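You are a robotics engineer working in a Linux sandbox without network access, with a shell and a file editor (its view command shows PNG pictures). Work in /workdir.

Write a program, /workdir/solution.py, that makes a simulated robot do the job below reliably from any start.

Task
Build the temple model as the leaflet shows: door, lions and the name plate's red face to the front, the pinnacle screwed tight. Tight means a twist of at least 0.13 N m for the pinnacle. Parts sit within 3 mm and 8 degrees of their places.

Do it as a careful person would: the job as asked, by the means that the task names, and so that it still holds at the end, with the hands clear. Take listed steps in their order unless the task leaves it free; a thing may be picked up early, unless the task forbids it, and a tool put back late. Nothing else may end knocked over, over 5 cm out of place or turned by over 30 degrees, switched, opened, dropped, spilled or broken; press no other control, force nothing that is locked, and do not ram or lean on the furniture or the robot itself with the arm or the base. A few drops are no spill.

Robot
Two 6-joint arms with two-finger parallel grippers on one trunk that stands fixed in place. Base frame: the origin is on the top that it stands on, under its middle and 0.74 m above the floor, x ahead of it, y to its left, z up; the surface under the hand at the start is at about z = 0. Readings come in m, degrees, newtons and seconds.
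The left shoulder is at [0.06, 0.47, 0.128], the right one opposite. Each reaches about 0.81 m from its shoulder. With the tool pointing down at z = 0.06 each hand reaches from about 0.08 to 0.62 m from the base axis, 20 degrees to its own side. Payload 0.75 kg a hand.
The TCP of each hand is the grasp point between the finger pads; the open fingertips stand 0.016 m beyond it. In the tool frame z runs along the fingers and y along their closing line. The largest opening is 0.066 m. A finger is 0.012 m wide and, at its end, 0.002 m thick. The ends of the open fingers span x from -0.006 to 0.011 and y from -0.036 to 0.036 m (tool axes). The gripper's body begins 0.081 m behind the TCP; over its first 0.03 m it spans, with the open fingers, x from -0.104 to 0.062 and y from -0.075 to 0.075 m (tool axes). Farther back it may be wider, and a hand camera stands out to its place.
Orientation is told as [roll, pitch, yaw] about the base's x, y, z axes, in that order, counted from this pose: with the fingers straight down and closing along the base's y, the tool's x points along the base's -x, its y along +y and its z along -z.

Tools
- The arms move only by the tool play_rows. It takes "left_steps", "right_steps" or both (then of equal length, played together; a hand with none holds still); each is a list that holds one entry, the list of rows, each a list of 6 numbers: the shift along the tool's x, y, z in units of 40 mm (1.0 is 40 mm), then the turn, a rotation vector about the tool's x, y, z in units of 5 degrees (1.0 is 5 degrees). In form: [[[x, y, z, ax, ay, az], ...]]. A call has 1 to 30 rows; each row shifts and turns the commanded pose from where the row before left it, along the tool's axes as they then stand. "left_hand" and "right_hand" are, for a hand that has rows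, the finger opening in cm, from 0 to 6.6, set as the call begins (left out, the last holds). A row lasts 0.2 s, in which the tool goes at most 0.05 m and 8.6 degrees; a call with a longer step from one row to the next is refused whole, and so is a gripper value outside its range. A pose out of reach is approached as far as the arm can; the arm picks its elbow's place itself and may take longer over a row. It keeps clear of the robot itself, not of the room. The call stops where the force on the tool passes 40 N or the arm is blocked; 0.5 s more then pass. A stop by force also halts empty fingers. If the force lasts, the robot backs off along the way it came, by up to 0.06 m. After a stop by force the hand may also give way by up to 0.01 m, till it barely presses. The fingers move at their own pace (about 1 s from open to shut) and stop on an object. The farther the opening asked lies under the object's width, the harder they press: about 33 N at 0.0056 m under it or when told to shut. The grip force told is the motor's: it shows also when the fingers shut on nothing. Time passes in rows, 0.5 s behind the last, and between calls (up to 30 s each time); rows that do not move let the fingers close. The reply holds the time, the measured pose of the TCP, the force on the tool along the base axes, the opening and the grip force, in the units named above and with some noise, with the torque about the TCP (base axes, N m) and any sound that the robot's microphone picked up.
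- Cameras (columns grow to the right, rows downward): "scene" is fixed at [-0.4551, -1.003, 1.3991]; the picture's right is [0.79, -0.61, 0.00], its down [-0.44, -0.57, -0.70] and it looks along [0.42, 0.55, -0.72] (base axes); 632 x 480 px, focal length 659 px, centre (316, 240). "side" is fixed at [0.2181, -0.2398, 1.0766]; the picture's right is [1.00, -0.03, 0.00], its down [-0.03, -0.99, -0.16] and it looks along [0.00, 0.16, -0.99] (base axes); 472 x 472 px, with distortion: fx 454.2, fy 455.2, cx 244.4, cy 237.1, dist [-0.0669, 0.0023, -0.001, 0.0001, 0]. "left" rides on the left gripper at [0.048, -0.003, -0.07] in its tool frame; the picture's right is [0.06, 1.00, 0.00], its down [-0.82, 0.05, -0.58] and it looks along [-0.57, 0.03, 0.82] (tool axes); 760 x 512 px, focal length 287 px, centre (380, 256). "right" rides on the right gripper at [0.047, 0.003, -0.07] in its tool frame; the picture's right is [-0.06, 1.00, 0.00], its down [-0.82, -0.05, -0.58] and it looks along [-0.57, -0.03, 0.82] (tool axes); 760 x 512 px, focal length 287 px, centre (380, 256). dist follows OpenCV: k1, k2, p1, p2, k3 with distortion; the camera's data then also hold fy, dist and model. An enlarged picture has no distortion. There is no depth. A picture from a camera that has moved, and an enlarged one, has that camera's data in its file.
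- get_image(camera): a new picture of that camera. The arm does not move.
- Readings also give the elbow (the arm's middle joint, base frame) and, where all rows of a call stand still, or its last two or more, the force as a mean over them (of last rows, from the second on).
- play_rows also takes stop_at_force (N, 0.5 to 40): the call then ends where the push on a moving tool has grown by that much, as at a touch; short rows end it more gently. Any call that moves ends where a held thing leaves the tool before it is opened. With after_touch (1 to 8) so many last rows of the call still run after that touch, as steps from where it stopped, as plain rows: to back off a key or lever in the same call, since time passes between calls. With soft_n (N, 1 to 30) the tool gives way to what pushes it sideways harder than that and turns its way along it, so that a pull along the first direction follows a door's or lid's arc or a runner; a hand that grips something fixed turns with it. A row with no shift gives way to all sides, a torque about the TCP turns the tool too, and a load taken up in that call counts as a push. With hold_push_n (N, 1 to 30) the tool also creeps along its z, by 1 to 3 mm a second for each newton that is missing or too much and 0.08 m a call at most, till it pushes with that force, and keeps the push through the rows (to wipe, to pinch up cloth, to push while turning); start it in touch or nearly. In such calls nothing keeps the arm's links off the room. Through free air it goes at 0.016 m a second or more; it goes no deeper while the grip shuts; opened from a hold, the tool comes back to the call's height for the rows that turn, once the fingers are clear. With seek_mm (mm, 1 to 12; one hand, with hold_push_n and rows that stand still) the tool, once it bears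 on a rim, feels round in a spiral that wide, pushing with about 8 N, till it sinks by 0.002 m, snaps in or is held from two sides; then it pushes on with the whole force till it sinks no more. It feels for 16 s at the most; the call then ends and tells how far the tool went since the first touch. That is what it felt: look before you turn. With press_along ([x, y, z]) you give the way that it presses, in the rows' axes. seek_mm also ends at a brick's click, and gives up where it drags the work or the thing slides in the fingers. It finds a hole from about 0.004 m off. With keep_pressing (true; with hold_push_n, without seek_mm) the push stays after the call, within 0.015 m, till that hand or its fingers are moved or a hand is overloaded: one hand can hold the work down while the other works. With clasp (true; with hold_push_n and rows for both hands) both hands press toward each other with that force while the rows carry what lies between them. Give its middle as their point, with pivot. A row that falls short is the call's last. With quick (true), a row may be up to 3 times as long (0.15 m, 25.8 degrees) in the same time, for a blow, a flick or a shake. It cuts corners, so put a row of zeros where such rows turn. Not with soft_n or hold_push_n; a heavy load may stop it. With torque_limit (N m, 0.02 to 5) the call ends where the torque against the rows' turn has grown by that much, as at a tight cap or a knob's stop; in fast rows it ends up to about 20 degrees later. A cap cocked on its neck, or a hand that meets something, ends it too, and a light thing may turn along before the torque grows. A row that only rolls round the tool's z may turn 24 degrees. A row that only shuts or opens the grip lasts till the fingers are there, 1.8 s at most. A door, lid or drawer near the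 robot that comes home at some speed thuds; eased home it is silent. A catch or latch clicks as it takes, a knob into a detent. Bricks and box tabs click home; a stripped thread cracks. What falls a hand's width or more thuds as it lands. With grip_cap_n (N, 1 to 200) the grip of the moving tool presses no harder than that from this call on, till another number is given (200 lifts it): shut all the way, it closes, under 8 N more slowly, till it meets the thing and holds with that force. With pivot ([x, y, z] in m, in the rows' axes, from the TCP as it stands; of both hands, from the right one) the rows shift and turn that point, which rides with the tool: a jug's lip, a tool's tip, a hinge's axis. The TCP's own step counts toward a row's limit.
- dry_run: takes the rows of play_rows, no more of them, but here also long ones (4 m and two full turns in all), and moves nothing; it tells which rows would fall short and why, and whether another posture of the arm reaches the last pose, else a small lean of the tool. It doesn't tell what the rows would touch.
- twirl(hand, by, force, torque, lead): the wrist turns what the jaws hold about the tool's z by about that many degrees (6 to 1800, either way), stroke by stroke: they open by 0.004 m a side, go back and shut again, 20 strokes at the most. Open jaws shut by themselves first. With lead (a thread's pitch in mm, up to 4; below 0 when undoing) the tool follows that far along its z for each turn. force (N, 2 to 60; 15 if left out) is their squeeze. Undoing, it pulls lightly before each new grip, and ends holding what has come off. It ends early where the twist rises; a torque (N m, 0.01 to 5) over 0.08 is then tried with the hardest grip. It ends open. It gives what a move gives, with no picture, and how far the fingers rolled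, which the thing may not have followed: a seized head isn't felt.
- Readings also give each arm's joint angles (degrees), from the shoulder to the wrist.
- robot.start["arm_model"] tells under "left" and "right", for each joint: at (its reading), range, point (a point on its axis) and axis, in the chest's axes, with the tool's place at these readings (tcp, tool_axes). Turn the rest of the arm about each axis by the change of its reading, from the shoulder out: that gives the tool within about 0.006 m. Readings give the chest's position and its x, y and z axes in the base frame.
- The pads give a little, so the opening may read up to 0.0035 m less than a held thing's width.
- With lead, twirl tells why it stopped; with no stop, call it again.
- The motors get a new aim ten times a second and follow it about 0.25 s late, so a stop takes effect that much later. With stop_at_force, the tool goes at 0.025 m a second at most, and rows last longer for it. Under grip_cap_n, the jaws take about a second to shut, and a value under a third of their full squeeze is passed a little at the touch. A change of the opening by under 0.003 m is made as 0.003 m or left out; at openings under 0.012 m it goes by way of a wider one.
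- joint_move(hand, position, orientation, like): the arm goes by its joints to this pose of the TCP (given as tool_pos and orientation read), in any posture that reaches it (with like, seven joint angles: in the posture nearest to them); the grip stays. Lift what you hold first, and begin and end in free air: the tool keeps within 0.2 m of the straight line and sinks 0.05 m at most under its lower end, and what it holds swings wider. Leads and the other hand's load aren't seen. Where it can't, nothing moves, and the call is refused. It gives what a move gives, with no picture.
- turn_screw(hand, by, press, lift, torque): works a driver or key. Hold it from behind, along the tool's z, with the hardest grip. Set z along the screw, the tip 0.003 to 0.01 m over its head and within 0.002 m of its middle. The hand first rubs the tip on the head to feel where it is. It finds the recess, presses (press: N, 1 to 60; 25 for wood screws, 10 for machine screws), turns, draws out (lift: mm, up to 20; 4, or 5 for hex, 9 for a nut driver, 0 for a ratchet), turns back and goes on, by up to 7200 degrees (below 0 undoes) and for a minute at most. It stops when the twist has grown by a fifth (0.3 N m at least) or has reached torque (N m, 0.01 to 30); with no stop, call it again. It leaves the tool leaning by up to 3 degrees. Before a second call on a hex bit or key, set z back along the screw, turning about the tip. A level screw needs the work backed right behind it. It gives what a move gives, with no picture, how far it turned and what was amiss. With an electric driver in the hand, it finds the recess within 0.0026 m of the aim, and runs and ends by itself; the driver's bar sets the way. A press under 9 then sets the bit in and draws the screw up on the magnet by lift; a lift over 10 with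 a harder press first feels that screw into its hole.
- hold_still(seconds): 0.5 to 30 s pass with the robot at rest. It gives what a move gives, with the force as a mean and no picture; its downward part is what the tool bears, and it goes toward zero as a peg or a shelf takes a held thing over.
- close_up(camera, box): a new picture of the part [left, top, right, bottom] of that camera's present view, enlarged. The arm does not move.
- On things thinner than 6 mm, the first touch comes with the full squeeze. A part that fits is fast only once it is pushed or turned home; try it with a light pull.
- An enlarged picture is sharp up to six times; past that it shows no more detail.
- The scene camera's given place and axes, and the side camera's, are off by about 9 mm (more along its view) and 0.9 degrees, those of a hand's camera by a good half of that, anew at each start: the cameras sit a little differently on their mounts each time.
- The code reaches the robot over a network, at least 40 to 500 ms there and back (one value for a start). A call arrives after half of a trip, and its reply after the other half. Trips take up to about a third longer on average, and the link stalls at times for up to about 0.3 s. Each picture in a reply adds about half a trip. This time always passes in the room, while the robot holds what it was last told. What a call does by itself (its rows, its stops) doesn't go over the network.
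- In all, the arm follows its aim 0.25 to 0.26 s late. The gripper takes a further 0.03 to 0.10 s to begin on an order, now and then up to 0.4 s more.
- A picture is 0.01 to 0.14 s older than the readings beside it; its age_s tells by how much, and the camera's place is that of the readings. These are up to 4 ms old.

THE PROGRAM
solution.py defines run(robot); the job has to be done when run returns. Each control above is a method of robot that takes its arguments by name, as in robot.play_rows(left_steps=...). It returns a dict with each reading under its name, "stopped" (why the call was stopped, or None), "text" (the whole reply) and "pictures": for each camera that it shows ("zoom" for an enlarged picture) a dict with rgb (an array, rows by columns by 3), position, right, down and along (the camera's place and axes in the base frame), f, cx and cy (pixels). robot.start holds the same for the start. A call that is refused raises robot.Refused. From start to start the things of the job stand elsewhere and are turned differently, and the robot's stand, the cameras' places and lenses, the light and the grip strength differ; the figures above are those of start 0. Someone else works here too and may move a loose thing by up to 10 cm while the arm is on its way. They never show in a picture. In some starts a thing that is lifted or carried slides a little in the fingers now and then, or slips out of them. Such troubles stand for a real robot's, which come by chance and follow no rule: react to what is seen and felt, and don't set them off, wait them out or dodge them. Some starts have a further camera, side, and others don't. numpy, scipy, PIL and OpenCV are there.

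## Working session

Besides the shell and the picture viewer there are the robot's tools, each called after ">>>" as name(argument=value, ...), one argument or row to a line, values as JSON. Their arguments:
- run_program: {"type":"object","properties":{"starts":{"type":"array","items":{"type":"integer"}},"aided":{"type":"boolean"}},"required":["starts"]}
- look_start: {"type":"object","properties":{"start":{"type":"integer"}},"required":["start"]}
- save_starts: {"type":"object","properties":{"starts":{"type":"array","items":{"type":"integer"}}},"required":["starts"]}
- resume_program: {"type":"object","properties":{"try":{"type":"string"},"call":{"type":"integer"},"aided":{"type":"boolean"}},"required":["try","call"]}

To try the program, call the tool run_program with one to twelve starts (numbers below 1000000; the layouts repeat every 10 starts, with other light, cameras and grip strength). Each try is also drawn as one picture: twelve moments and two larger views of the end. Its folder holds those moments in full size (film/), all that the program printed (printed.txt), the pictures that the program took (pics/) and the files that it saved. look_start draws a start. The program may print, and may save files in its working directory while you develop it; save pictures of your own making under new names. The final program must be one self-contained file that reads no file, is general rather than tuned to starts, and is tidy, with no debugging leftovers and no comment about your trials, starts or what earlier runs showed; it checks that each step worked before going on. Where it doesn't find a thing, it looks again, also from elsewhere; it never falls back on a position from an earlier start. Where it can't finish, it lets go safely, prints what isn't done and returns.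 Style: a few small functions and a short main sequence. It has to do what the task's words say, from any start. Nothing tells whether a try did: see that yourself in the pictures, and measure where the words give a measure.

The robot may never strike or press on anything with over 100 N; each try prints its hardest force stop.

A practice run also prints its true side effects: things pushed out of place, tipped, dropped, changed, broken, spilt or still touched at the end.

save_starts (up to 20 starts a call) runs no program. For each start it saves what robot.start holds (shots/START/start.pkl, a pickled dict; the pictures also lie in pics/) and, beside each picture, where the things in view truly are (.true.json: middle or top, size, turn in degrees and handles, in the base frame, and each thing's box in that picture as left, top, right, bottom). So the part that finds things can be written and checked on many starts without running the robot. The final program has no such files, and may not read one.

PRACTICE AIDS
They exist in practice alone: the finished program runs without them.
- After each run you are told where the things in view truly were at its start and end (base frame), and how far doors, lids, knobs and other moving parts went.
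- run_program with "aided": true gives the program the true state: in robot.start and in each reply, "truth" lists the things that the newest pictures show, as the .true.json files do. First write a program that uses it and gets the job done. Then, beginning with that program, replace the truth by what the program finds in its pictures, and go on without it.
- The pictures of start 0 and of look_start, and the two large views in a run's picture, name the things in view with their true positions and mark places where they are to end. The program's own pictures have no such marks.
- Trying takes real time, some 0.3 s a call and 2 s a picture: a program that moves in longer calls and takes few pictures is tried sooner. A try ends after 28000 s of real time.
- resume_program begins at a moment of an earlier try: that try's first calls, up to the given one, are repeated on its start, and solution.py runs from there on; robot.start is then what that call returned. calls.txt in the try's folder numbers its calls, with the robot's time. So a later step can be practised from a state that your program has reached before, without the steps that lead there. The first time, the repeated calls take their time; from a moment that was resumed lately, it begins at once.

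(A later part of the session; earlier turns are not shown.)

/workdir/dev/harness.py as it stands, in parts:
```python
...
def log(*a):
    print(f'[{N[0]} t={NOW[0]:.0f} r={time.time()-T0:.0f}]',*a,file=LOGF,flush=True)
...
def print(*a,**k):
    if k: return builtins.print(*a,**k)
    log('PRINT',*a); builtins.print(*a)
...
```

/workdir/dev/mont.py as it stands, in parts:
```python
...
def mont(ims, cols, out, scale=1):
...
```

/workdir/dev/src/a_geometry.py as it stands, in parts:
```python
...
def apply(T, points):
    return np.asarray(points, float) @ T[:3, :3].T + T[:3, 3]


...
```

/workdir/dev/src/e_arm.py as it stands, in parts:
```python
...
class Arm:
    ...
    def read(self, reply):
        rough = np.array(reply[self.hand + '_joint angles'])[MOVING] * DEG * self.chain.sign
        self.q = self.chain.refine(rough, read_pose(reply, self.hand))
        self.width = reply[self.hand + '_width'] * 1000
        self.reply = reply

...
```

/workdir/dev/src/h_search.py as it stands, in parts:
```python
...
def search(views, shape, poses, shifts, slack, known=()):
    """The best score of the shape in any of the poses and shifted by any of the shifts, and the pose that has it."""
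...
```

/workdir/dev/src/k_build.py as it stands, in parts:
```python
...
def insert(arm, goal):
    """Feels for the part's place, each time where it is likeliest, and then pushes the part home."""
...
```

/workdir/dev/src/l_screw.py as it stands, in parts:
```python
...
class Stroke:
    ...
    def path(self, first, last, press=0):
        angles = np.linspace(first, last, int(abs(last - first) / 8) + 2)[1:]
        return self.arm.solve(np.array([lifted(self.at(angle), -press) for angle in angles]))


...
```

```bash
cd /workdir/dev && cat harness.py main_dev.py build.py res.py lib.py d1.py; cat ../solution.py; cat summ.py show.py
```

```text
# dev harness: logging, overlays, checkpoints.  exec'd after lib
import builtins
LOGF=open('log.txt','w'); N=[0]; T0=time.time(); NOW=[0]; PIC=[0]; U6=np.array([1,1,1,DEG,DEG,DEG])
def log(*a):
    print(f'[{N[0]} t={NOW[0]:.0f} r={time.time()-T0:.0f}]',*a,file=LOGF,flush=True)
class Counted:
    def __init__(s,r): s._r=r; s.start=r.start; s.Refused=r.Refused; s.truth={}
    def __getattr__(s,n):
        if n.startswith('_'): raise AttributeError(n)
        def call(**k):
            N[0]+=1
            try: r=getattr(s._r,n)(**k)
            except s.Refused as e: log('REFUSED',n,e); raise
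            NOW[0]=r.get('t',NOW[0])
            if r.get('stopped'): log('STOPPED',n,r['stopped'])
            if 'truth' in r: s.truth=r['truth']
            t=r.get('text','')
            for line in t.split('\n'):
                if any(w in line.lower() for w in('sound','heard','thud','click','crack')): log('TEXT',line)
            if n=='twirl' or k.get('seek_mm'): log('TEXT',t)
            return r
        return call
def wrap(owner,name,after):
    f=getattr(owner,name) if isinstance(owner,type) else owner[name]
    def g(*a,**k):
        n=N[0]; r=f(*a,**k); after(r,N[0]-n,*a,**k); return r
    setattr(owner,name,g) if isinstance(owner,type) else owner.__setitem__(name,g)
SAVE=[True]; KINDS=[BASE,STAIR,LION,STUPA,PLATE,*TOWER,BLOCK,LEAFLET,UNSEEN]
def kname(body): return next((k.name for k in KINDS if k.shape is body.shape),'tips').replace(' ','_')
LAST={}
_refit=refit
def refit(view,body,screens,cov,*a):
    T=body.T; m=_refit(view,body,screens,cov,*a)
    if SAVE[0]:
        PIC[0]+=1; name=kname(body); who=sys._getframe(1).f_code.co_name
        log(f'  fit {PIC[0]} {who} {name} {view.arm.hand} m={m:.2f}'+(f" s={LAST.pop('s'):.2f}" if 's' in LAST else ''),gap(body.T,T)/U6)
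        cv2.imwrite(f'fit_{PIC[0]:03d}_{name}.jpg',draw(view,[body],screens,5)[...,::-1],[1,88])
    return m
wrap(globals(),'search',lambda r,n,*a,**k:LAST.update(s=r[0]))
wrap(globals(),'measure',lambda r,n,s,v,b,*a:log('  measure',kname(b),None if r is None else gap(r.T,b.T)/U6))
wrap(globals(),'find',lambda r,n,s,v,k,*a:log(' find',k.name,round(r[0],2),None if r[1] is None else (r[1][:3,3].round(),round(yaw_of(r[1])/DEG),round(np.arccos(min(1,r[1][2,2]))/DEG))))
wrap(globals(),'front_evidence',lambda r,n,s,b:log(' front',b.kind.name,r))
wrap(globals(),'calibrate',lambda r,n,s,a:log('CAL',a.hand,a.errors[:6]/DEG,a.errors[12:18]/U6,s.base.T[:3,3],yaw_of(s.base.T)/DEG))
wrap(globals(),'plan_move',lambda r,n,s,b,*a:log('PLAN',b.kind.name,b.T[:3,3].round(),r and (r.arm.hand,'lean',round(np.arccos(-(b.T@r.grasp)[2,2])/DEG),round(np.arccos(-(r.goal@r.grasp)[2,2])/DEG),'rock',round(rotvec(r.rock[:3,:3])[1]/DEG),r.grasp[:3,3].round(),r.goal[:3,3].round(),r.direct)))
wrap(globals(),'insert',lambda r,n,a,g:log(' down',gap(held_pose(a),g)/U6,a.reply[a.hand+'_wrist_force']))
wrap(globals(),'check_seat',lambda r,n,s,a,b,g:log('SEAT',b.kind.name,r,gap(b.T,g)/U6))
wrap(Arm,'settle',lambda r,n,a,T,p,tol:(n or not r) and log('  settle',r,n,gap(T@pose(p),a.tool()@pose(p))/U6))
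wrap(Arm,'grip',lambda r,n,a,w,*x,**k:log('  grip',round(w,1),'->',a.width,a.reply[a.hand+'_grasp_force']))
wrap(globals(),'rub',lambda r,n,a,p:log(' rub',gap(a.tool(),p[-1])/U6,a.width))
wrap(globals(),'enter',lambda r,n,a,*x,**k:log(' enter',r/U6,'F',a.reply[a.hand+'_wrist_force']))
wrap(globals(),'go',lambda r,n,s,a,q,*x,**k:log('  go',a.hand,n,a.tool()[:3,3].round()))
wrap(globals(),'wind',lambda r,n,s,t:log(' wind',r,s.lean,np.array(t[-n:]),gap(s.arm.tool()@pose(PINCH),pose(s.point))[:3],tru('pinnacle','small roof',robot=s.arm.robot)))
def tru(*names,robot): return [(t['name'][:5],t['centre'],t['yaw'],t['tilt']) for t in robot.truth if t['name'] in names]
def print(*a,**k):
    if k: return builtins.print(*a,**k)
    log('PRINT',*a); builtins.print(*a)
class Pk(pickle.Pickler):
    def persistent_id(s,o):
        if isinstance(o,Counted): return ('robot',0)
        if isinstance(o,View) and not hasattr(o,'saving'):
            if not hasattr(o,'file'):
                o.file=os.path.abspath(f'view_{id(o)}.png'); cv2.imwrite(o.file,o.rgb)
            return ('view',(o.file,o.f,o.centre,o.size,o.q,o.arm.hand,o.riders))
        for i,k in enumerate(KINDS):
            if o is k: return ('kind',i)
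            if o is k.shape: return ('shape',i)
    def reducer_override(s,o):
        if isinstance(o,type) and globals().get(o.__name__) is o and o.__module__ in(__name__,'builtins','lib'): return (eval,('__import__("builtins").DEVNS["%s"]'%o.__name__,))
        return NotImplemented
import builtins; builtins.DEVNS=globals()
def checkpoint(obj,tag=''):
    with open(f'ck_{N[0]}.pkl','wb') as f: Pk(f).dump(obj)
    log('CHECKPOINT',N[0],tag)
def restore(path,robot):
    class Up(pickle.Unpickler):
        def persistent_load(s,p):
            if p[0]=='view':
                if p[1][0] not in vs:
                    v=vs[p[1][0]]=View.__new__(View); v.file,v.f,v.centre,v.size,v.q,v.arm,v.riders=p[1]; v.rgb=cv2.imread(v.file)
                return vs[p[1][0]]
            return robot if p[0]=='robot' else KINDS[p[1]] if p[0]=='kind' else KINDS[p[1]].shape
    vs={}; N[0]=int(path.split('_')[-1][:-4]); S=Up(open(path,'rb')).load()
    for v in vs.values(): v.arm=S.arms[v.arm=='right']; v.refresh()
    return S
NAMES={'temple base':BASE,'stair':STAIR,'guardian lion':LION,'little stupa':STUPA,'name plate':PLATE,'slotted block':BLOCK,'leaflet':LEAFLET,**{k.name:k for k in TOWER}}
def truthT(t):
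    k=NAMES[t['name']]
    return flat(t['centre'][0]*1000,t['centre'][1]*1000,5*(k is PLATE),(t['yaw']+90)*DEG)
def _lost(r,n,scene,kind,near):
    log('LOOKED_FOR',kind.name,near.round(),'found',r.T[:3,3].round(),round(yaw_of(r.T)/DEG),round(np.arccos(min(1,r.T[2,2]))/DEG),'truth',tru(*[k for k in NAMES if NAMES[k] is kind],robot=scene.arms[0].robot))
wrap(globals(),'look_for',_lost)
_lal=look_at_load
def look_at_load(arm,cov):
    T=held_pose(arm); _lal(arm,cov); d=gap(held_pose(arm),T)/U6
    log('  LOAD' if np.abs(d).max()<2 else '  SLID',arm.load.kind.name,d)
PLAYS=[]; _play=Arm.play
def _p(a,aims,**k):
    q0,aim0=a.q,a.aim; r=_play(a,aims,**k); f=sys._getframe(1)
    rec=dict(n=N[0],hand=a.hand,who=f.f_code.co_name,free=f.f_locals.get('free'),q0=q0,aim0=aim0,aims=np.array(aims),q=a.q,ok=r,load=a.load and a.load.kind.name,lev=a.chain.levers(a.q))
    with open('plays.pkl','ab') as o: pickle.dump(rec,o)
    extra=[l for l in a.reply['text'].split('\n') if not l.startswith(('t:','left_','right_','chest','truth'))]
    if extra and extra!=LAST.get('extra') and 'all' not in extra[0][:40]: log('EXTRA',str(extra)[:300])
    LAST['extra']=extra
    return r
Arm.play=_p
_lal2=look_at_load
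def look_at_load(arm,cov):
    T=arm.load.T; _snap=arm.snap; got=[]
    arm.snap=lambda *a:got.append(_snap(*a)) or got[0]
    try: _lal2(arm,cov)
    finally: del arm.snap
    v=got[0]; cv2.imwrite(f'load_{N[0]}.jpg',v.rgb,[1,97])
    with open('loads.pkl','ab') as o: pickle.dump(dict(n=N[0],kind=arm.load.kind.name,f=v.f,centre=v.centre,cam=v.T,tool=arm.tool(v.q),width=arm.width,before=T,after=arm.load.T,cov=cov,table=arm.table,truth=[t for t in arm.robot.truth if NAMES.get(t['name']) is arm.load.kind]),o)
import sys
sys.path.insert(0,'/workdir/dev')
exec(open('/workdir/dev/lib.py').read()); exec(open('/workdir/dev/harness.py').read())
def run(robot):
    robot=Counted(robot)
    try:
        scene=Scene([Arm(robot,h) for h in('left','right')])
        survey(scene); checkpoint(scene,'survey')
        for k,(kind,seat) in enumerate(STEPS):
            put_in(scene,kind,seat); checkpoint(scene,f'step {k} {kind.name}')
        screw_tight(scene); log('DONE')
    except Exception:
        import traceback; log(traceback.format_exc()); checkpoint(scene,'failed')
    clear_hands(scene)
import glob
open('/workdir/solution.py','w').write('"""Builds the temple model: finds the parts with the hand cameras, sets them in and screws the pinnacle tight."""\n'+''.join(open(f).read() for f in sorted(glob.glob('/workdir/dev/src/*.py'))))
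import sys
# res.py RUN_DIR CALL FIRST LAST : writes a dev solution that goes on from a checkpoint
d,call,first,last=sys.argv[1:5]
open('/workdir/solution.py','w').write(f'''import sys
sys.path.insert(0,'/workdir/dev')
exec(open('/workdir/dev/lib.py').read()); exec(open('/workdir/dev/harness.py').read())
def run(robot):
    robot=Counted(robot)
    try:
        scene=restore('/workdir/runs/{d}/ck_{call}.pkl',robot)
        for k,(kind,seat) in list(enumerate(STEPS))[{first}:{last}+1]:
            put_in(scene,kind,seat); checkpoint(scene,f'step {{k}} {{kind.name}}')
        if {last}>13: screw_tight(scene)
        log('DONE')
    except Exception:
        import traceback; log(traceback.format_exc()); checkpoint(scene,'failed')
''')
# dev helpers: loads all the source parts into this namespace
import glob as _g, os, pickle, sys, time, json
for _f in sorted(_g.glob('/workdir/dev/src/*.py')):
    exec(compile(open(_f).read(), _f, 'exec'))
from mont import mont
np.set_printoptions(precision=2,suppress=True,linewidth=170)
def draw(view,bodies,screens=(),spacing=3,col=(0,255,0),scale=1):
    im=np.ascontiguousarray(view.rgb.astype(np.uint8))
    if scale!=1: im=cv2.resize(im,None,fx=scale,fy=scale,interpolation=cv2.INTER_CUBIC if scale>1 else cv2.INTER_AREA)
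    for b in bodies:
        _,px,_=outline(view,b,[o for o in list(bodies)+list(screens) if o is not b],spacing/scale)
        for u,v in (px+0.5)*scale-0.5: im[int(round(v)):int(round(v))+2,int(round(u))]=col
    return im
import sys,os
os.makedirs('/tmp/w',exist_ok=True); os.chdir('/tmp/w'); sys.path.insert(0,'/workdir/dev')
exec(open('/workdir/dev/lib.py').read()); exec(open('/workdir/dev/harness.py').read())
print=builtins.print
class NoRobot: pass
def load(path):
    import re
    return restore(path,NoRobot())
import sys
sys.path.insert(0,'/workdir/dev')
exec(open('/workdir/dev/lib.py').read()); exec(open('/workdir/dev/harness.py').read())
ERR=[0]; _ins=insert
def insert(arm,goal):
    arm.load.T=arm.load.T@flat(0,ERR[0]); return _ins(arm,goal)
def run(robot):
    robot=Counted(robot)
    try:
        scene=Scene([Arm(robot,h) for h in('left','right')])
        survey(scene); checkpoint(scene,'survey')
        kind,seat=STEPS[5]
        for e in (0,2,-2,3.5,-3.5,0):
            ERR[0]=e; log('ERR',e)
            put_in(scene,kind,seat); checkpoint(scene,f'step 5 {kind.name}')
            log('TRUTH',tru('name plate','temple base',robot=robot))
            next(b for b in scene.things if b.kind is PLATE).placed=False
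        log('DONE')
    except Exception:
        import traceback; log(traceback.format_exc()); checkpoint(scene,'failed')
    clear_hands(scene)
import sys,glob,re
# one-line-per-start summary of the logs of a run
for d in sorted(glob.glob(f'/workdir/runs/{sys.argv[1]}*')):
    L=open(d+'/log.txt').read().split('\n'); out=[]; ent=0; sf=0
    for l in L:
        if ' enter ' in l: ent+=1
        if 'settle False' in l: sf+=1
        m=re.search(r'CHECKPOINT (\d+) step \d+ (.*)',l)
        if m:
            if ent!=1: out.append(f'{m[2]}x{ent}')
            ent=0
        if 'PRINT' in l or 'STOPPED' in l or 'REFUSED' in l or 'Error' in l or 'Trouble' in l or ('TEXT' in l and 'ound' in l): out.append(re.sub(r' t=\d+ r=\d+|PRINT ','',l)[:110])
        if 'SEAT' in l and 'False' in l: out.append(re.sub(r' t=\d+ r=\d+','',l))
    last=[l for l in L if l.startswith('[')][-1]
    print(d.split('/')[-1],'DONE' if any('DONE' in l for l in L) else 'NOT DONE',last.split(']')[0]+']',f'settlefail {sf}','|','; '.join(out))
import sys,glob,cv2,numpy as np
sys.path.insert(0,'/workdir/dev')
from mont import mont
d=glob.glob(f'/workdir/runs/{sys.argv[1]}*')[0]; ims=[]
for n in sys.argv[2].split(','):
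    for k in (range(int(n.split('-')[0]),int(n.split('-')[1])+1) if '-' in n else [int(n)]):
        for f in glob.glob(f'{d}/fit_{k:03d}_*'):
            im=cv2.imread(f)[...,::-1]; s=float(sys.argv[4]) if len(sys.argv)>4 else .7
            im=np.ascontiguousarray(cv2.resize(im,None,fx=s,fy=s,interpolation=cv2.INTER_AREA)); cv2.putText(im,str(k),(5,20),0,.7,(0,255,255),2); ims.append(im)
mont(ims,int(sys.argv[3]) if len(sys.argv)>3 else 3,'/workdir/dev/m.png')
```

```bash
cd /workdir/dev && cp ../solution.py plate_test.py && python build.py && wc ../solution.py && python -m pyflakes ../solution.py; cat h1.py h3.py
```

```text
 1975 12336 95561 ../solution.py
exec(open('/workdir/dev/d1.py').read())
print(Rotation.create_group('D4').as_rotvec().round(2)[:3])
scene=load(f'/workdir/runs/{sys.argv[1]}.pkl'); ims=[]
for body in scene.things:
    if not body.kind.grips: continue
    views=body.views; k=body.kind; t=time.time(); aspects(k.shape); t1=time.time()-t; t=time.time()
    cells=FLOOR[norm(FLOOR[:,:2]-body.middle[:2]-(40,30),axis=1)<130]
    s,T=hunt(views,k.shape,strewn(k,cells,100000),scene.around(body))
    print(k.name,round(t1,1),round(time.time()-t,1),round(s,2),gap(T,body.T)[:3],round(np.arccos(min(1,T[:3,2]@body.T[:3,2]))/DEG),round(yaw_of(inv(body.T)@T)/DEG),flush=True)
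exec(open('/workdir/dev/d1.py').read())
for d in sys.argv[1:]:
    ck=sorted(_g.glob(f'/workdir/runs/{d}/ck_*.pkl'),key=lambda f:int(f.split('_')[-1][:-4]))[0]
    scene=load(ck); out=[]
    for b in scene.things:
        if not b.kind.grips: continue
        P=stirred(np.repeat([b.T],300,0),b.shape,.7,.01)
        S=sum(Backdrop(v,np.vstack([b.points-8,b.points+8]),1.5,scene.around(b)).rate(b.shape,P) for v in b.views if v.sees(b.middle[None],[])[0])
        r=S[:,0]/(S[:,1]+.3); k=r[0].argmax(); out.append(f'{b.kind.name[:5]} {r[0,k]:.2f}/{r[1,k]:.2f}')
    print(d[-2:],' '.join(out),flush=True)
python3.13: No module named pyflakes
```

>>> run_program(
  starts=[50,54],
)

```text
start 50: the program ran to its end; ended at 2255 s after 1270 calls; force stops 0; side effects: none; picture: runs/023_start50/film.png
truly, at the start (base frame, m): stair middle [0.176, 0.106, 0.025], turned -74.0 degrees; guardian lion middle [0.292, 0.137, 0.025], turned -24.0 degrees; guardian lion middle [0.174, 0.184, 0.025], turned -53.0 degrees; little stupa middle [0.524, 0.204, 0.025], turned -70.0 degrees; little stupa middle [0.075, 0.014, 0.025], turned 23.0 degrees; name plate middle [0.468, 0.092, 0.02], turned -97.0 degrees; ground storey middle [0.381, 0.11, 0.041], turned -17.0 degrees; large roof middle [0.182, -0.268, 0.015], turned -105.0 degrees; middle storey middle [0.304, 0.198, 0.03], turned -52.0 degrees; middle roof middle [0.403, -0.248, 0.013], turned -85.0 degrees; top storey middle [0.109, -0.064, 0.032], turned 96.0 degrees; small roof middle [0.365, -0.427, 0.013], turned 147.0 degrees; lotus ring middle [0.442, -0.16, 0.004], turned 136.0 degrees; pinnacle middle [0.264, -0.385, 0.02], turned -120.0 degrees; temple base middle [0.278, -0.05, 0.033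], turned -90.0 degrees; slotted block middle [0.468, 0.092, 0.007], turned -97.0 degrees
truly, at the end (base frame, m): stair middle [0.246, -0.038, 0.037], turned -93.0 degrees; guardian lion middle [0.213, 0.003, 0.037], turned -93.0 degrees; guardian lion middle [0.213, -0.08, 0.028], turned 68.0 degrees; little stupa middle [0.524, 0.204, 0.025], turned -70.0 degrees; little stupa middle [0.075, 0.014, 0.025], turned 23.0 degrees; name plate middle [0.468, 0.092, 0.02], turned -97.0 degrees; ground storey middle [0.381, 0.11, 0.041], turned -17.0 degrees; large roof middle [0.182, -0.268, 0.015], turned -105.0 degrees; middle storey middle [0.304, 0.198, 0.03], turned -52.0 degrees; middle roof middle [0.403, -0.248, 0.013], turned -85.0 degrees; top storey middle [0.109, -0.064, 0.032], turned 96.0 degrees; small roof middle [0.365, -0.427, 0.013], turned 147.0 degrees; lotus ring middle [0.442, -0.16, 0.004], turned 136.0 degrees; pinnacle middle [0.264, -0.385, 0.02], turned -120.0 degrees; hand bell middle [0.61, -0.62, 0.068], turned -125.0 degrees; timber offcut middle [0.61, 0.53, 0.018], turned -55.0 degrees
the lion didn't stay where it was put
the lion is nowhere to be seen
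the lion is nowhere to be seen
the lion is nowhere to be seen
the lion is nowhere to be seen
the lion is nowhere to be seen
the lion is nowhere to be seen
the lion is nowhere to be seen
Stopped: the lion is not in its place. Not done: putting in the lion, putting in the stupa, putting in the stupa, putting in the name plate, putting in the ground storey, putting in the large roof, putting in the middle storey, putting in the middle roof, putting in the top storey, putting in the small roof, putting in the lotus ring, putting in the pinnacle, screwing the pinnacle tight.

start 54: the program ran to its end; ended at 1334 s after 743 calls; force stops 0; side effects: none; picture: runs/023_start54/film.png
truly, at the start (base frame, m): stair middle [0.148, -0.046, 0.025], turned -118.0 degrees; guardian lion middle [0.353, 0.061, 0.025], turned -36.0 degrees; guardian lion middle [0.28, 0.138, 0.025], turned -110.0 degrees; little stupa middle [0.138, -0.169, 0.025], turned -134.0 degrees; little stupa middle [0.328, 0.177, 0.025], turned -75.0 degrees; name plate middle [0.524, 0.032, 0.02], turned -119.0 degrees; ground storey middle [0.407, 0.217, 0.041], turned -39.0 degrees; large roof middle [0.234, -0.364, 0.015], turned -96.0 degrees; middle storey middle [0.519, 0.141, 0.03], turned 123.0 degrees; middle roof middle [0.351, -0.599, 0.013], turned -96.0 degrees; top storey middle [0.232, 0.076, 0.032], turned -94.0 degrees; small roof middle [0.389, -0.358, 0.013], turned -15.0 degrees; lotus ring middle [0.465, -0.509, 0.004], turned -70.0 degrees; pinnacle middle [0.188, -0.509, 0.02], turned -123.0 degrees; temple base middle [0.328, -0.15, 0.033], turned -90.0 degrees; leaflet middle [0.608, -0.242, 0.133], turned -84.0 degrees
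truly, at the end (base frame, m): stair middle [0.297, -0.15, 0.039], turned -90.0 degrees; guardian lion middle [0.264, -0.112, 0.037], turned -90.0 degrees; guardian lion middle [0.264, -0.189, 0.037], turned -90.0 degrees; little stupa middle [0.264, -0.067, 0.037], turned -90.0 degrees; little stupa middle [0.264, -0.232, 0.037], turned 0.0 degrees; name plate middle [0.228, -0.15, 0.024], turned -90.0 degrees; ground storey middle [0.365, -0.15, 0.095], turned -93.0 degrees; large roof middle [0.365, -0.15, 0.111], turned 178.0 degrees; middle storey middle [0.365, -0.15, 0.155], turned 89.0 degrees; middle roof middle [0.365, -0.15, 0.16], turned 86.0 degrees; top storey middle [0.364, -0.15, 0.205], turned 179.0 degrees; small roof middle [0.364, -0.15, 0.207], turned -92.0 degrees; lotus ring middle [0.364, -0.151, 0.224], turned -71.0 degrees; pinnacle middle [0.364, -0.15, 0.248], turned 12.0 degrees; timber offcut middle [0.66, 0.43, 0.018], turned -55.0 degrees
the middle storey is not where it was
the middle roof slipped out of the fingers
the middle roof slipped out of the fingers
The temple is built.
```

View /workdir/runs/023_start50/film.png

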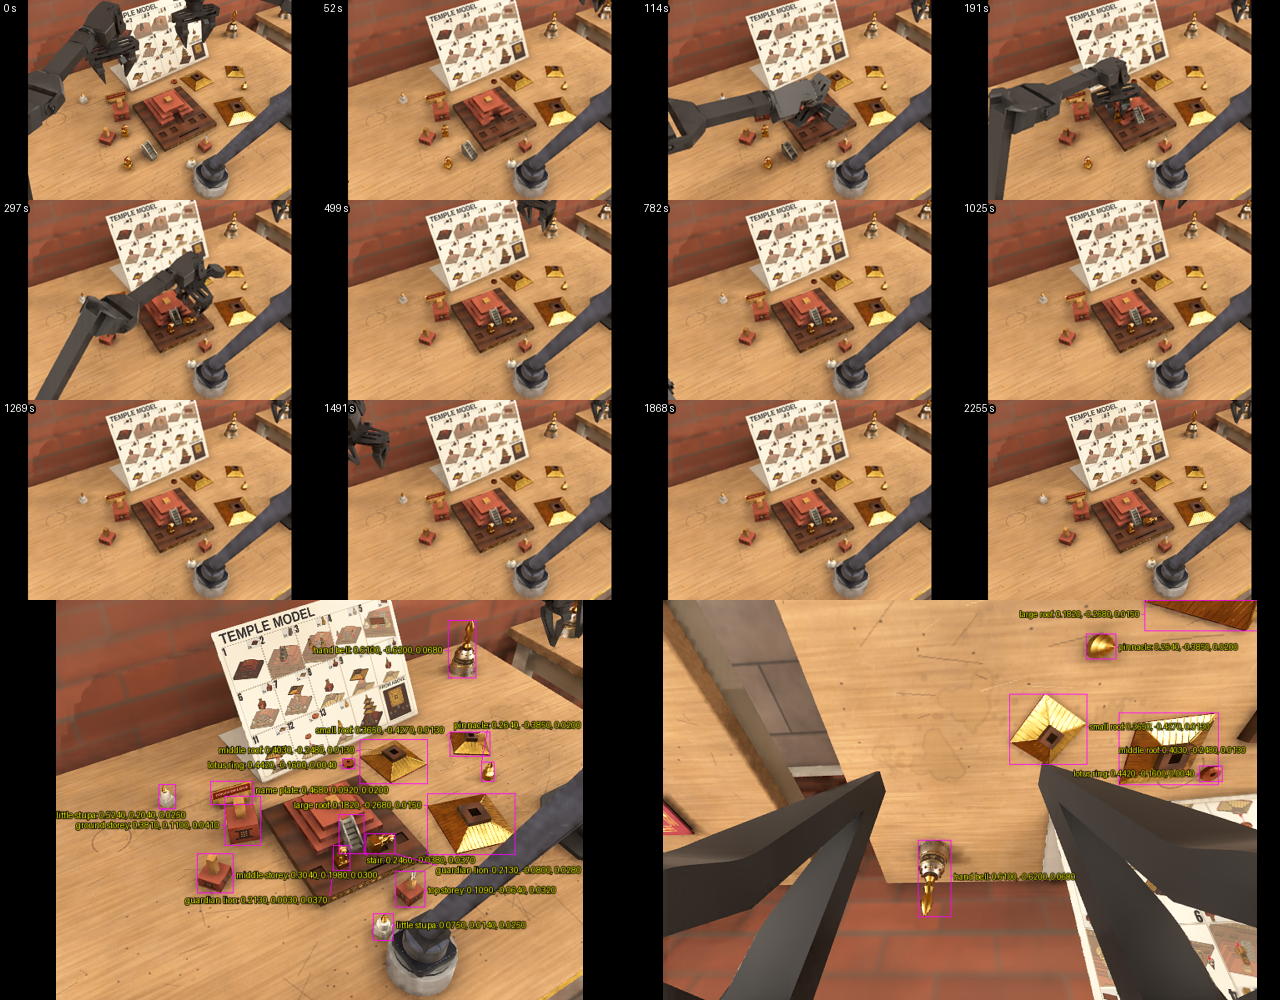

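```bash
cd /workdir && ls runs/023_start50 && ls runs/023_start50/pics | wc -l && sed -n 100,215p runs/023_start50/calls.txt | cut -c1-150
```

```text
calls.txt
film
film.png
pics
printed.txt
solution.py
1514
100 179.5 s play_rows
101 181.0 s play_rows
102 182.2 s play_rows
103 182.3 s close_up
104 184.3 s play_rows
105 191.1 s play_rows
106 195.3 s play_rows
107 195.3 s close_up
108 195.6 s close_up
109 197.6 s play_rows
110 198.8 s play_rows
111 200.0 s play_rows
112 201.2 s play_rows
113 202.8 s play_rows
114 204.2 s play_rows
115 204.9 s play_rows
116 205.9 s play_rows
117 208.3 s play_rows
118 208.4 s close_up
119 209.7 s play_rows
120 215.7 s play_rows
121 215.7 s close_up
122 218.5 s play_rows
123 220.1 s play_rows
124 221.2 s play_rows
125 221.3 s close_up
126 223.3 s play_rows
127 227.4 s play_rows
128 227.5 s close_up
129 228.0 s close_up
130 230.0 s play_rows
131 231.2 s play_rows
132 232.4 s play_rows
133 233.6 s play_rows
134 235.6 s play_rows
135 237.3 s play_rows
136 237.4 s close_up
137 239.6 s play_rows
138 240.8 s play_rows
139 242.0 s play_rows
140 243.2 s play_rows
141 245.2 s play_rows
142 246.7 s play_rows
143 246.8 s close_up
144 248.8 s play_rows
145 250.0 s play_rows
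146 251.2 s play_rows
147 252.4 s play_rows
148 254.4 s play_rows
149 256.1 s play_rows
150 256.2 s close_up
151 258.3 s play_rows
152 259.7 s play_rows
153 260.8 s play_rows
154 262.0 s play_rows
155 263.8 s play_rows
156 265.4 s play_rows
157 265.5 s close_up
158 267.3 s play_rows
159 268.5 s play_rows
160 269.8 s play_rows
161 271.0 s play_rows
162 272.6 s play_rows
163 274.1 s play_rows
164 274.2 s close_up
165 276.2 s play_rows
166 277.4 s play_rows
167 278.6 s play_rows
168 279.8 s play_rows
169 281.0 s play_rows
170 282.2 s play_rows
171 283.4 s play_rows
172 284.5 s play_rows
173 285.8 s play_rows
174 287.0 s play_rows
175 288.2 s play_rows
176 289.8 s play_rows
177 291.2 s play_rows
178 292.0 s play_rows
179 293.0 s play_rows
180 295.4 s play_rows
181 295.4 s close_up
182 297.2 s play_rows
183 300.5 s play_rows
184 300.6 s close_up
185 300.7 s close_up
186 307.0 s play_rows
187 307.1 s close_up
188 307.2 s close_up
189 311.9 s play_rows
190 315.2 s play_rows
191 315.2 s close_up
192 315.4 s close_up
193 319.1 s play_rows
194 319.1 s close_up
195 319.3 s close_up
196 326.0 s play_rows
197 330.0 s play_rows
198 330.0 s close_up
199 330.2 s close_up
200 333.1 s play_rows
201 333.1 s close_up
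202 333.3 s close_up
203 343.4 s play_rows
204 343.5 s close_up
205 343.6 s close_up
206 346.3 s play_rows
207 346.4 s close_up
208 346.5 s close_up
209 349.8 s play_rows
210 349.9 s close_up
211 350.0 s close_up
212 353.7 s play_rows
213 353.8 s close_up
214 353.9 s close_up
215 360.4 s play_rows
```

```bash
cd /workdir && sed -n 70,100p runs/023_start50/calls.txt | tr '\n' ';'; ls runs/023_start50/pics | sed -n 60,140p | tr '\n' ' '; cat dev/mont.py
```

```text
70 107.0 s close_up;71 111.4 s play_rows;72 111.5 s close_up;73 114.4 s play_rows;74 114.5 s close_up;75 118.8 s play_rows;76 118.8 s close_up;77 122.9 s play_rows;78 123.0 s close_up;79 150.8 s play_rows;80 150.9 s close_up;81 153.2 s play_rows;82 154.8 s play_rows;83 156.0 s play_rows;84 156.0 s close_up;85 158.0 s play_rows;86 160.9 s play_rows;87 160.9 s close_up;88 161.2 s close_up;89 163.2 s play_rows;90 164.3 s play_rows;91 165.9 s play_rows;92 168.1 s play_rows;93 168.9 s play_rows;94 169.9 s play_rows;95 171.9 s play_rows;96 172.0 s close_up;97 173.3 s play_rows;98 176.6 s play_rows;99 176.7 s close_up;100 179.5 s play_rows;053_zoom.png 056_zoom.json 056_zoom.png 057_zoom.json 057_zoom.png 059_zoom.json 059_zoom.png 060_zoom.json 060_zoom.png 063_zoom.json 063_zoom.png 064_zoom.json 064_zoom.png 066_zoom.json 066_zoom.png 067_zoom.json 067_zoom.png 070_zoom.json 070_zoom.png 072_zoom.json 072_zoom.png 075_zoom.json 075_zoom.png 077_zoom.json 077_zoom.png 081_zoom.json 081_zoom.png 082_zoom.json 082_zoom.png 085_zoom.json 085_zoom.png 087_zoom.json 087_zoom.png 090_zoom.json 090_zoom.png 092_zoom.json 092_zoom.png 095_zoom.json 095_zoom.png 098_zoom.json 098_zoom.png 1000_zoom.json 1000_zoom.png 1001_zoom.json 1001_zoom.png 1003_zoom.json 1003_zoom.png 1004_zoom.json 1004_zoom.png 1007_zoom.json 1007_zoom.png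 1008_zoom.json 1008_zoom.png 1010_zoom.json 1010_zoom.png 1011_zoom.json 1011_zoom.png 1013_zoom.json 1013_zoom.png 1014_zoom.json 1014_zoom.png 1017_zoom.json 1017_zoom.png 1018_zoom.json 1018_zoom.png 1020_zoom.json 1020_zoom.png 1021_zoom.json 1021_zoom.png 1024_zoom.json 1024_zoom.png 1025_zoom.json 1025_zoom.png 1027_zoom.json 1027_zoom.png 1028_zoom.json 1028_zoom.png 102_zoom.json 102_zoom.png 1030_zoom.json 1030_zoom.png import pickle, numpy as np, sys
from PIL import Image
def mont(ims, cols, out, scale=1):
    w=max(i.shape[1] for i in ims); h=max(i.shape[0] for i in ims)
    rows=(len(ims)+cols-1)//cols
    M=np.zeros((rows*h,cols*w,3),np.uint8)
    for k,i in enumerate(ims):
        if i.ndim==2: i=np.dstack([i]*3)
        M[(k//cols)*h:(k//cols)*h+i.shape[0],(k%cols)*w:(k%cols)*w+i.shape[1]]=i
    im=Image.fromarray(M)
    if scale!=1: im=im.resize((int(im.width*scale),int(im.height*scale)),Image.LANCZOS)
    im.save(out)
if __name__=='__main__':
    S=[pickle.load(open(f'shots/{s}/start.pkl','rb')) for s in range(20)]
    mont([s['pictures']['scene']['rgb'] for s in S[2:11]],3,'dev/m_scene.png')
```

```bash
cd /workdir && cat > dev/pics.py <<'E'
import sys,glob,cv2,numpy as np
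sys.path.insert(0,'/workdir/dev')
from mont import mont
# pics.py RUN first last cols scale : montage of the program's own pictures (by index in time order)
d=glob.glob(f'/workdir/runs/{sys.argv[1]}*')[0]
fs=sorted(glob.glob(d+'/pics/*_zoom.png'),key=lambda f:int(f.split('/')[-1].split('_')[0]))
calls=[l.split() for l in open(d+'/calls.txt') if 'close_up' in l]
ims=[]
for f,c in zip(fs,calls):
    if int(sys.argv[2])<=int(c[0])<=int(sys.argv[3]):
        s=float(sys.argv[5]); im=np.ascontiguousarray(cv2.resize(cv2.imread(f)[...,::-1],None,fx=s,fy=s,interpolation=cv2.INTER_AREA))
        cv2.putText(im,c[0],(5,20),0,.7,(0,255,255),2); ims.append(im)
print(len(fs),len(calls),len(ims)); mont(ims,int(sys.argv[4]),'/workdir/dev/m.png')
E
python dev/pics.py 023_start50 84 183 4 0.5
```

```text
753 753 19
```

View /workdir/dev/m.png

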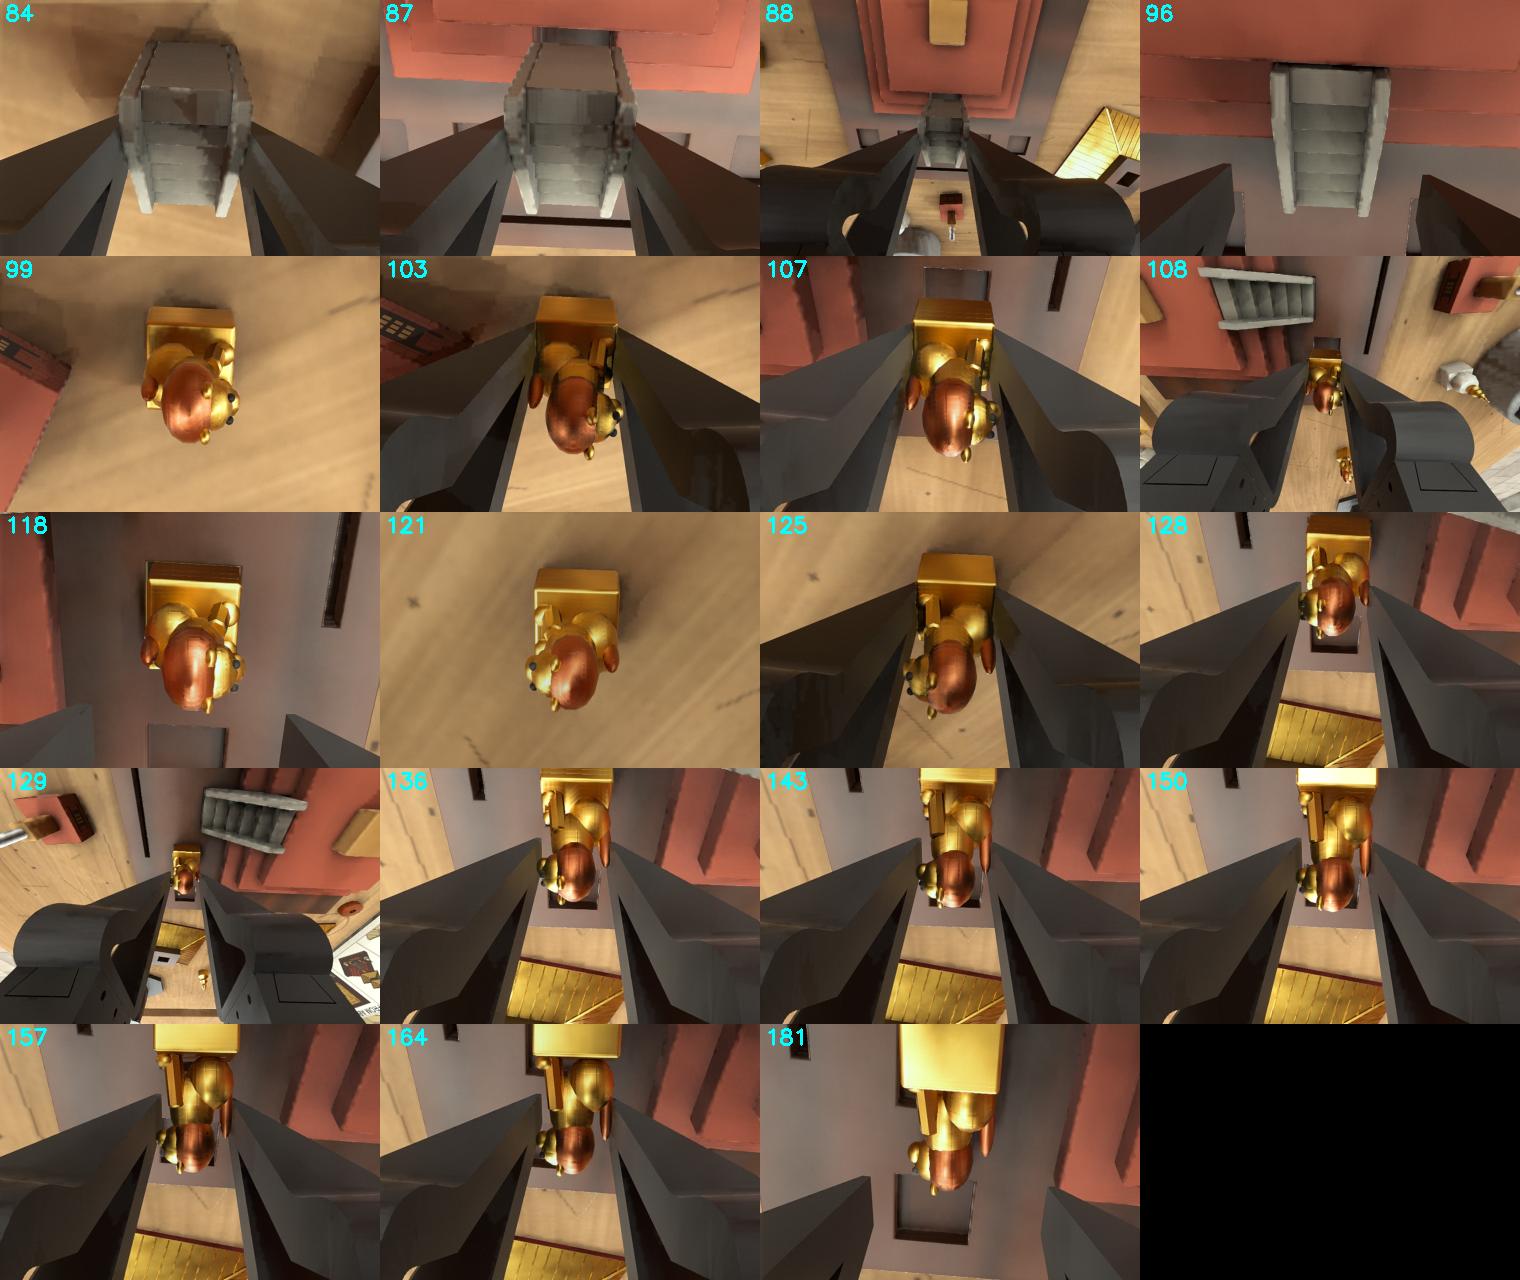

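```bash
cd /workdir && grep -h STOPPED runs/*/log.txt | sed 's/.*STOPPED//' | sed 's/[0-9.]\+/N/g' | sort | uniq -c | sort -rn | head; python - <<'E'
import glob,re,collections,numpy as np
M=collections.defaultdict(list); G=collections.defaultdict(list)
for f in glob.glob('/workdir/runs/020*/log.txt'):
    L=open(f).read().split('\n')
    prev=None
    for l in L:
        m=re.search(r'fit \d+ look_at_load (\S+) \S+ m=([\d.]+)',l)
        if m:
            prev=max(prev or 0,float(m[2])); k=m[1]
        elif prev is not None: M[k].append(prev); prev=None
        m=re.search(r'measure (\S+) \[(.*)\]',l)
        if m and int(l[1:].split()[0])>82: G[m[1]].append([float(x) for x in m[2].split()])
for k,v in M.items(): print(k,len(v),np.percentile(v,[0,5,25,50]).round(2))
for k,v in G.items():
    v=np.array(v); print(k,len(v),'xy',np.percentile(np.hypot(v[:,0],v[:,1]),[50,90,100]).round(1),'z',np.percentile(abs(v[:,2]),[50,90,100]).round(1),'yaw',np.percentile(abs(v[:,5]),[50,90,100]).round(1))
E
cd dev; python - <<'E'
exec(open('d1.py').read())
for k in KINDS:
    if k.grips: print(k.name,[(T[2,:3].round(2).tolist(),round(float(apply(T,k.shape.middle)[2]),1)) for T in k.rests])
E
```

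```text
      7  play_rows stopped in row N (right hand): the held thing left the tool; the commanded pose is now the measured one
      4  play_rows stopped in row N (right hand): the force on the tool passed its limit at N N (the readings are from after the stop); the commanded pose is now the measured one
      1  twirl the jaws are shut, and hold nothing
      1  twirl the force on the tool changed by as much as was asked; the commanded pose is now the measured one
      1  twirl the arm has no room for the strokes
stair 20 [0.46 0.5  0.61 0.64]
lion 51 [0.55 0.58 0.64 0.69]
stupa 60 [0.52 0.63 0.68 0.72]
name_plate 26 [0.58 0.61 0.76 0.83]
ground_storey 20 [0.66 0.73 0.79 0.82]
large_roof 18 [0.72 0.73 0.78 0.81]
middle_storey 27 [0.57 0.66 0.74 0.77]
middle_roof 18 [0.76 0.76 0.8  0.82]
top_storey 22 [0.65 0.67 0.72 0.74]
small_roof 20 [0.74 0.76 0.82 0.84]
lotus_ring 18 [0.56 0.61 0.67 0.71]
pinnacle 32 [0.68 0.7  0.78 0.79]
base 74 xy [0.3 0.6 1.5] z [0.2 0.6 1.1] yaw [0.  0.1 0.5]
stair 13 xy [0.5 0.9 1.1] z [0.2 0.7 1. ] yaw [0.3 0.7 2. ]
lion 45 xy [0.5 0.9 1.5] z [0.7 1.3 1.7] yaw [0.4 2.1 4.6]
stupa 46 xy [0.5 0.9 2.4] z [1.5 2.1 2.3] yaw [0.2 1.8 3.1]
name_plate 22 xy [0.9 1.5 3.6] z [0.4 1.  1.8] yaw [0.2 0.7 1.4]
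ground_storey 29 xy [0.3 0.9 0.9] z [0.2 0.6 1. ] yaw [0.  0.2 0.2]
large_roof 36 xy [0.3 0.7 1.1] z [0.4 0.9 1.3] yaw [0.  0.2 0.8]
middle_storey 31 xy [0.4 0.9 1.3] z [0.3 0.8 1.2] yaw [0.1 0.2 0.2]
middle_roof 36 xy [0.4 1.  1.4] z [1.1 2.  2.2] yaw [0.  0.1 0.5]
top_storey 31 xy [0.3 0.9 2.2] z [0.5 1.  1.4] yaw [0.1 0.2 0.3]
small_roof 82 xy [0.7 2.  3.4] z [0.5 1.4 5.2] yaw [ 0.2 14.5 19.9]
lotus_ring 18 xy [0.7 1.2 1.7] z [0.3 0.7 1.2] yaw [0.1 0.1 1.8]
pinnacle 41 xy [1.1 1.7 2.2] z [0.4 0.9 2.5] yaw [0.  0.2 2.1]
stair [([0.0, 0.0, 1.0], 24.6), ([-0.0, -1.0, 0.0], 13.0), ([0.0, 1.0, 0.0], 13.0), ([0.65, 0.0, -0.76], 9.5), ([-1.0, 0.0, 0.0], 23.5)]
lion [([0.0, 0.0, 1.0], 25.2), ([-0.0, -1.0, -0.1], 10.1), ([0.0, 1.0, -0.1], 10.1), ([1.0, 0.0, -0.04], 10.6), ([-1.0, 0.0, -0.01], 10.9), ([-0.76, -0.57, -0.31], 12.0), ([-0.76, 0.57, -0.31], 12.0)]
stupa [([0.0, 0.0, 1.0], 24.8), ([-0.0, -1.0, 0.0], 11.0)]
name plate [([0.0, 0.0, 1.0], 15.0), ([-1.0, 0.0, 0.0], 1.4), ([1.0, 0.0, 0.0], 1.4), ([-0.0, 0.0, -1.0], 15.0)]
ground storey [([0.0, 0.0, 1.0], 41.0), ([0.0, 1.0, 0.0], 27.1), ([-1.0, 0.0, 0.0], 27.1), ([1.0, 0.0, -0.0], 27.1), ([-0.0, -1.0, 0.0], 27.1)]
large roof [([0.0, 0.0, 1.0], 14.4)]
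middle storey [([0.0, 0.0, 1.0], 29.5), ([-0.0, -0.93, -0.36], 17.0), ([-0.0, -1.0, 0.0], 21.1)]
middle roof [([0.0, 0.0, 1.0], 12.8)]
top storey [([0.0, 0.0, 1.0], 31.9), ([-1.0, 0.0, 0.0], 16.1), ([-0.95, 0.0, -0.31], 12.2)]
small roof [([0.0, 0.0, 1.0], 12.5)]
lotus ring [([0.0, 0.0, 1.0], 4.0), ([-0.0, 0.0, -1.0], 4.0)]
pinnacle [([0.0, 0.0, 1.0], 20.0), ([-0.95, 0.0, -0.3], 8.6)]
```

```bash
cd /workdir/dev && cp -r src old/src_023 && cat ed.py && python pics.py 023_start54 140 200 4 0.5
```

```text
def sub(p,*pairs):
    p='/workdir/dev/'+p; s=open(p).read()
    for a,b in pairs:
        assert a in s,(p,a)
        s=s.replace(a,b)
    open(p,'w').write(s)
188 188 10
```

View /workdir/dev/m.png

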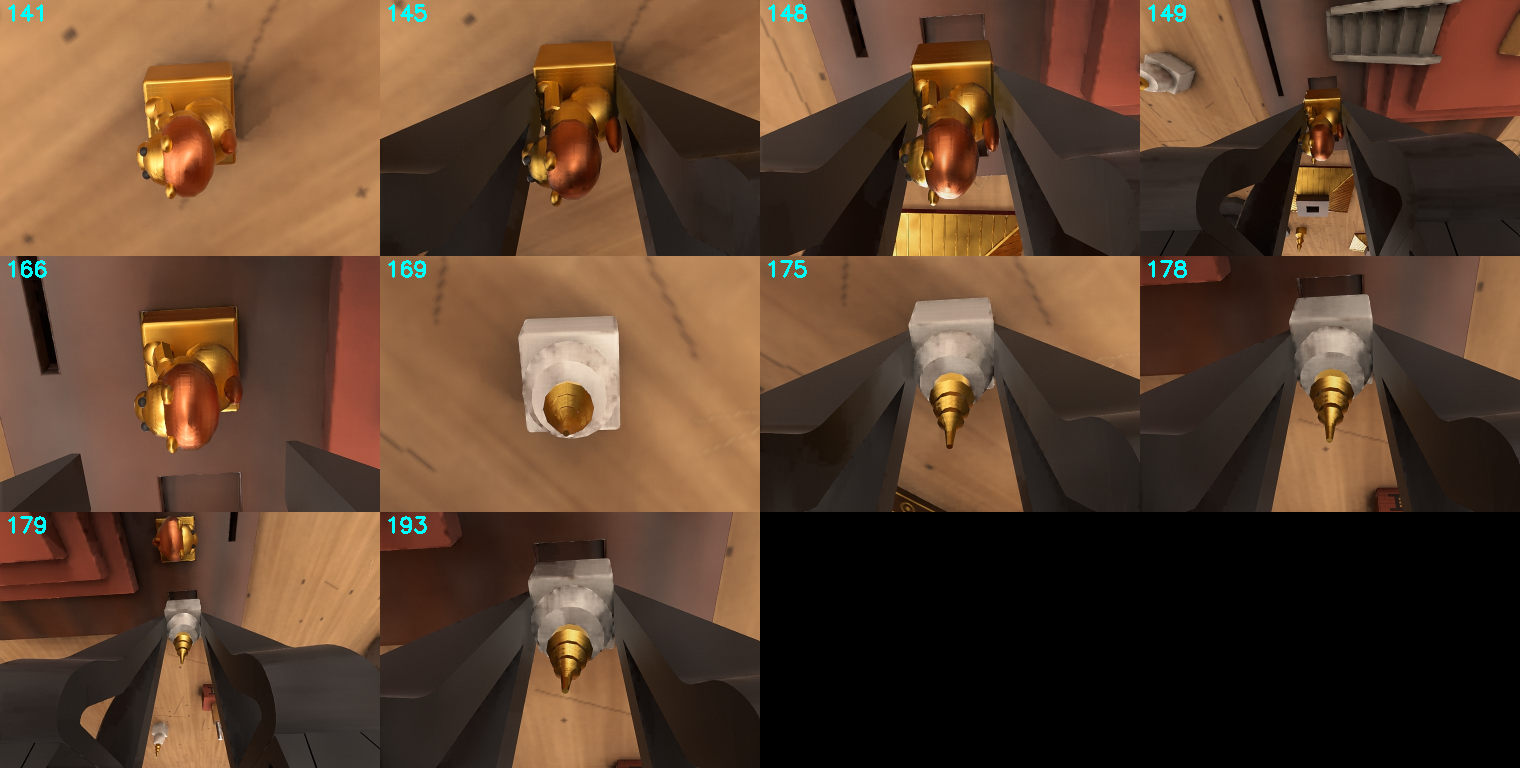

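```bash
cd /workdir/dev && python pics.py 023_start54 84 132 3 0.65; sed -n 88,122p ../runs/023_start54/calls.txt | tr '\n' ';'
```

```text
188 188 10
88 162.3 s play_rows;89 164.8 s play_rows;90 165.6 s play_rows;91 167.1 s play_rows;92 169.1 s play_rows;93 169.3 s close_up;94 171.6 s play_rows;95 176.2 s play_rows;96 181.1 s play_rows;97 181.3 s close_up;98 184.1 s play_rows;99 185.4 s play_rows;100 187.0 s play_rows;101 188.3 s play_rows;102 188.4 s close_up;103 190.7 s play_rows;104 194.3 s play_rows;105 194.4 s close_up;106 194.8 s close_up;107 197.4 s play_rows;108 198.7 s play_rows;109 199.9 s play_rows;110 201.2 s play_rows;111 202.4 s play_rows;112 203.6 s play_rows;113 204.9 s play_rows;114 206.1 s play_rows;115 207.4 s play_rows;116 208.6 s play_rows;117 209.9 s play_rows;118 211.5 s play_rows;119 212.9 s play_rows;120 213.8 s play_rows;121 214.9 s play_rows;122 217.3 s play_rows;
```

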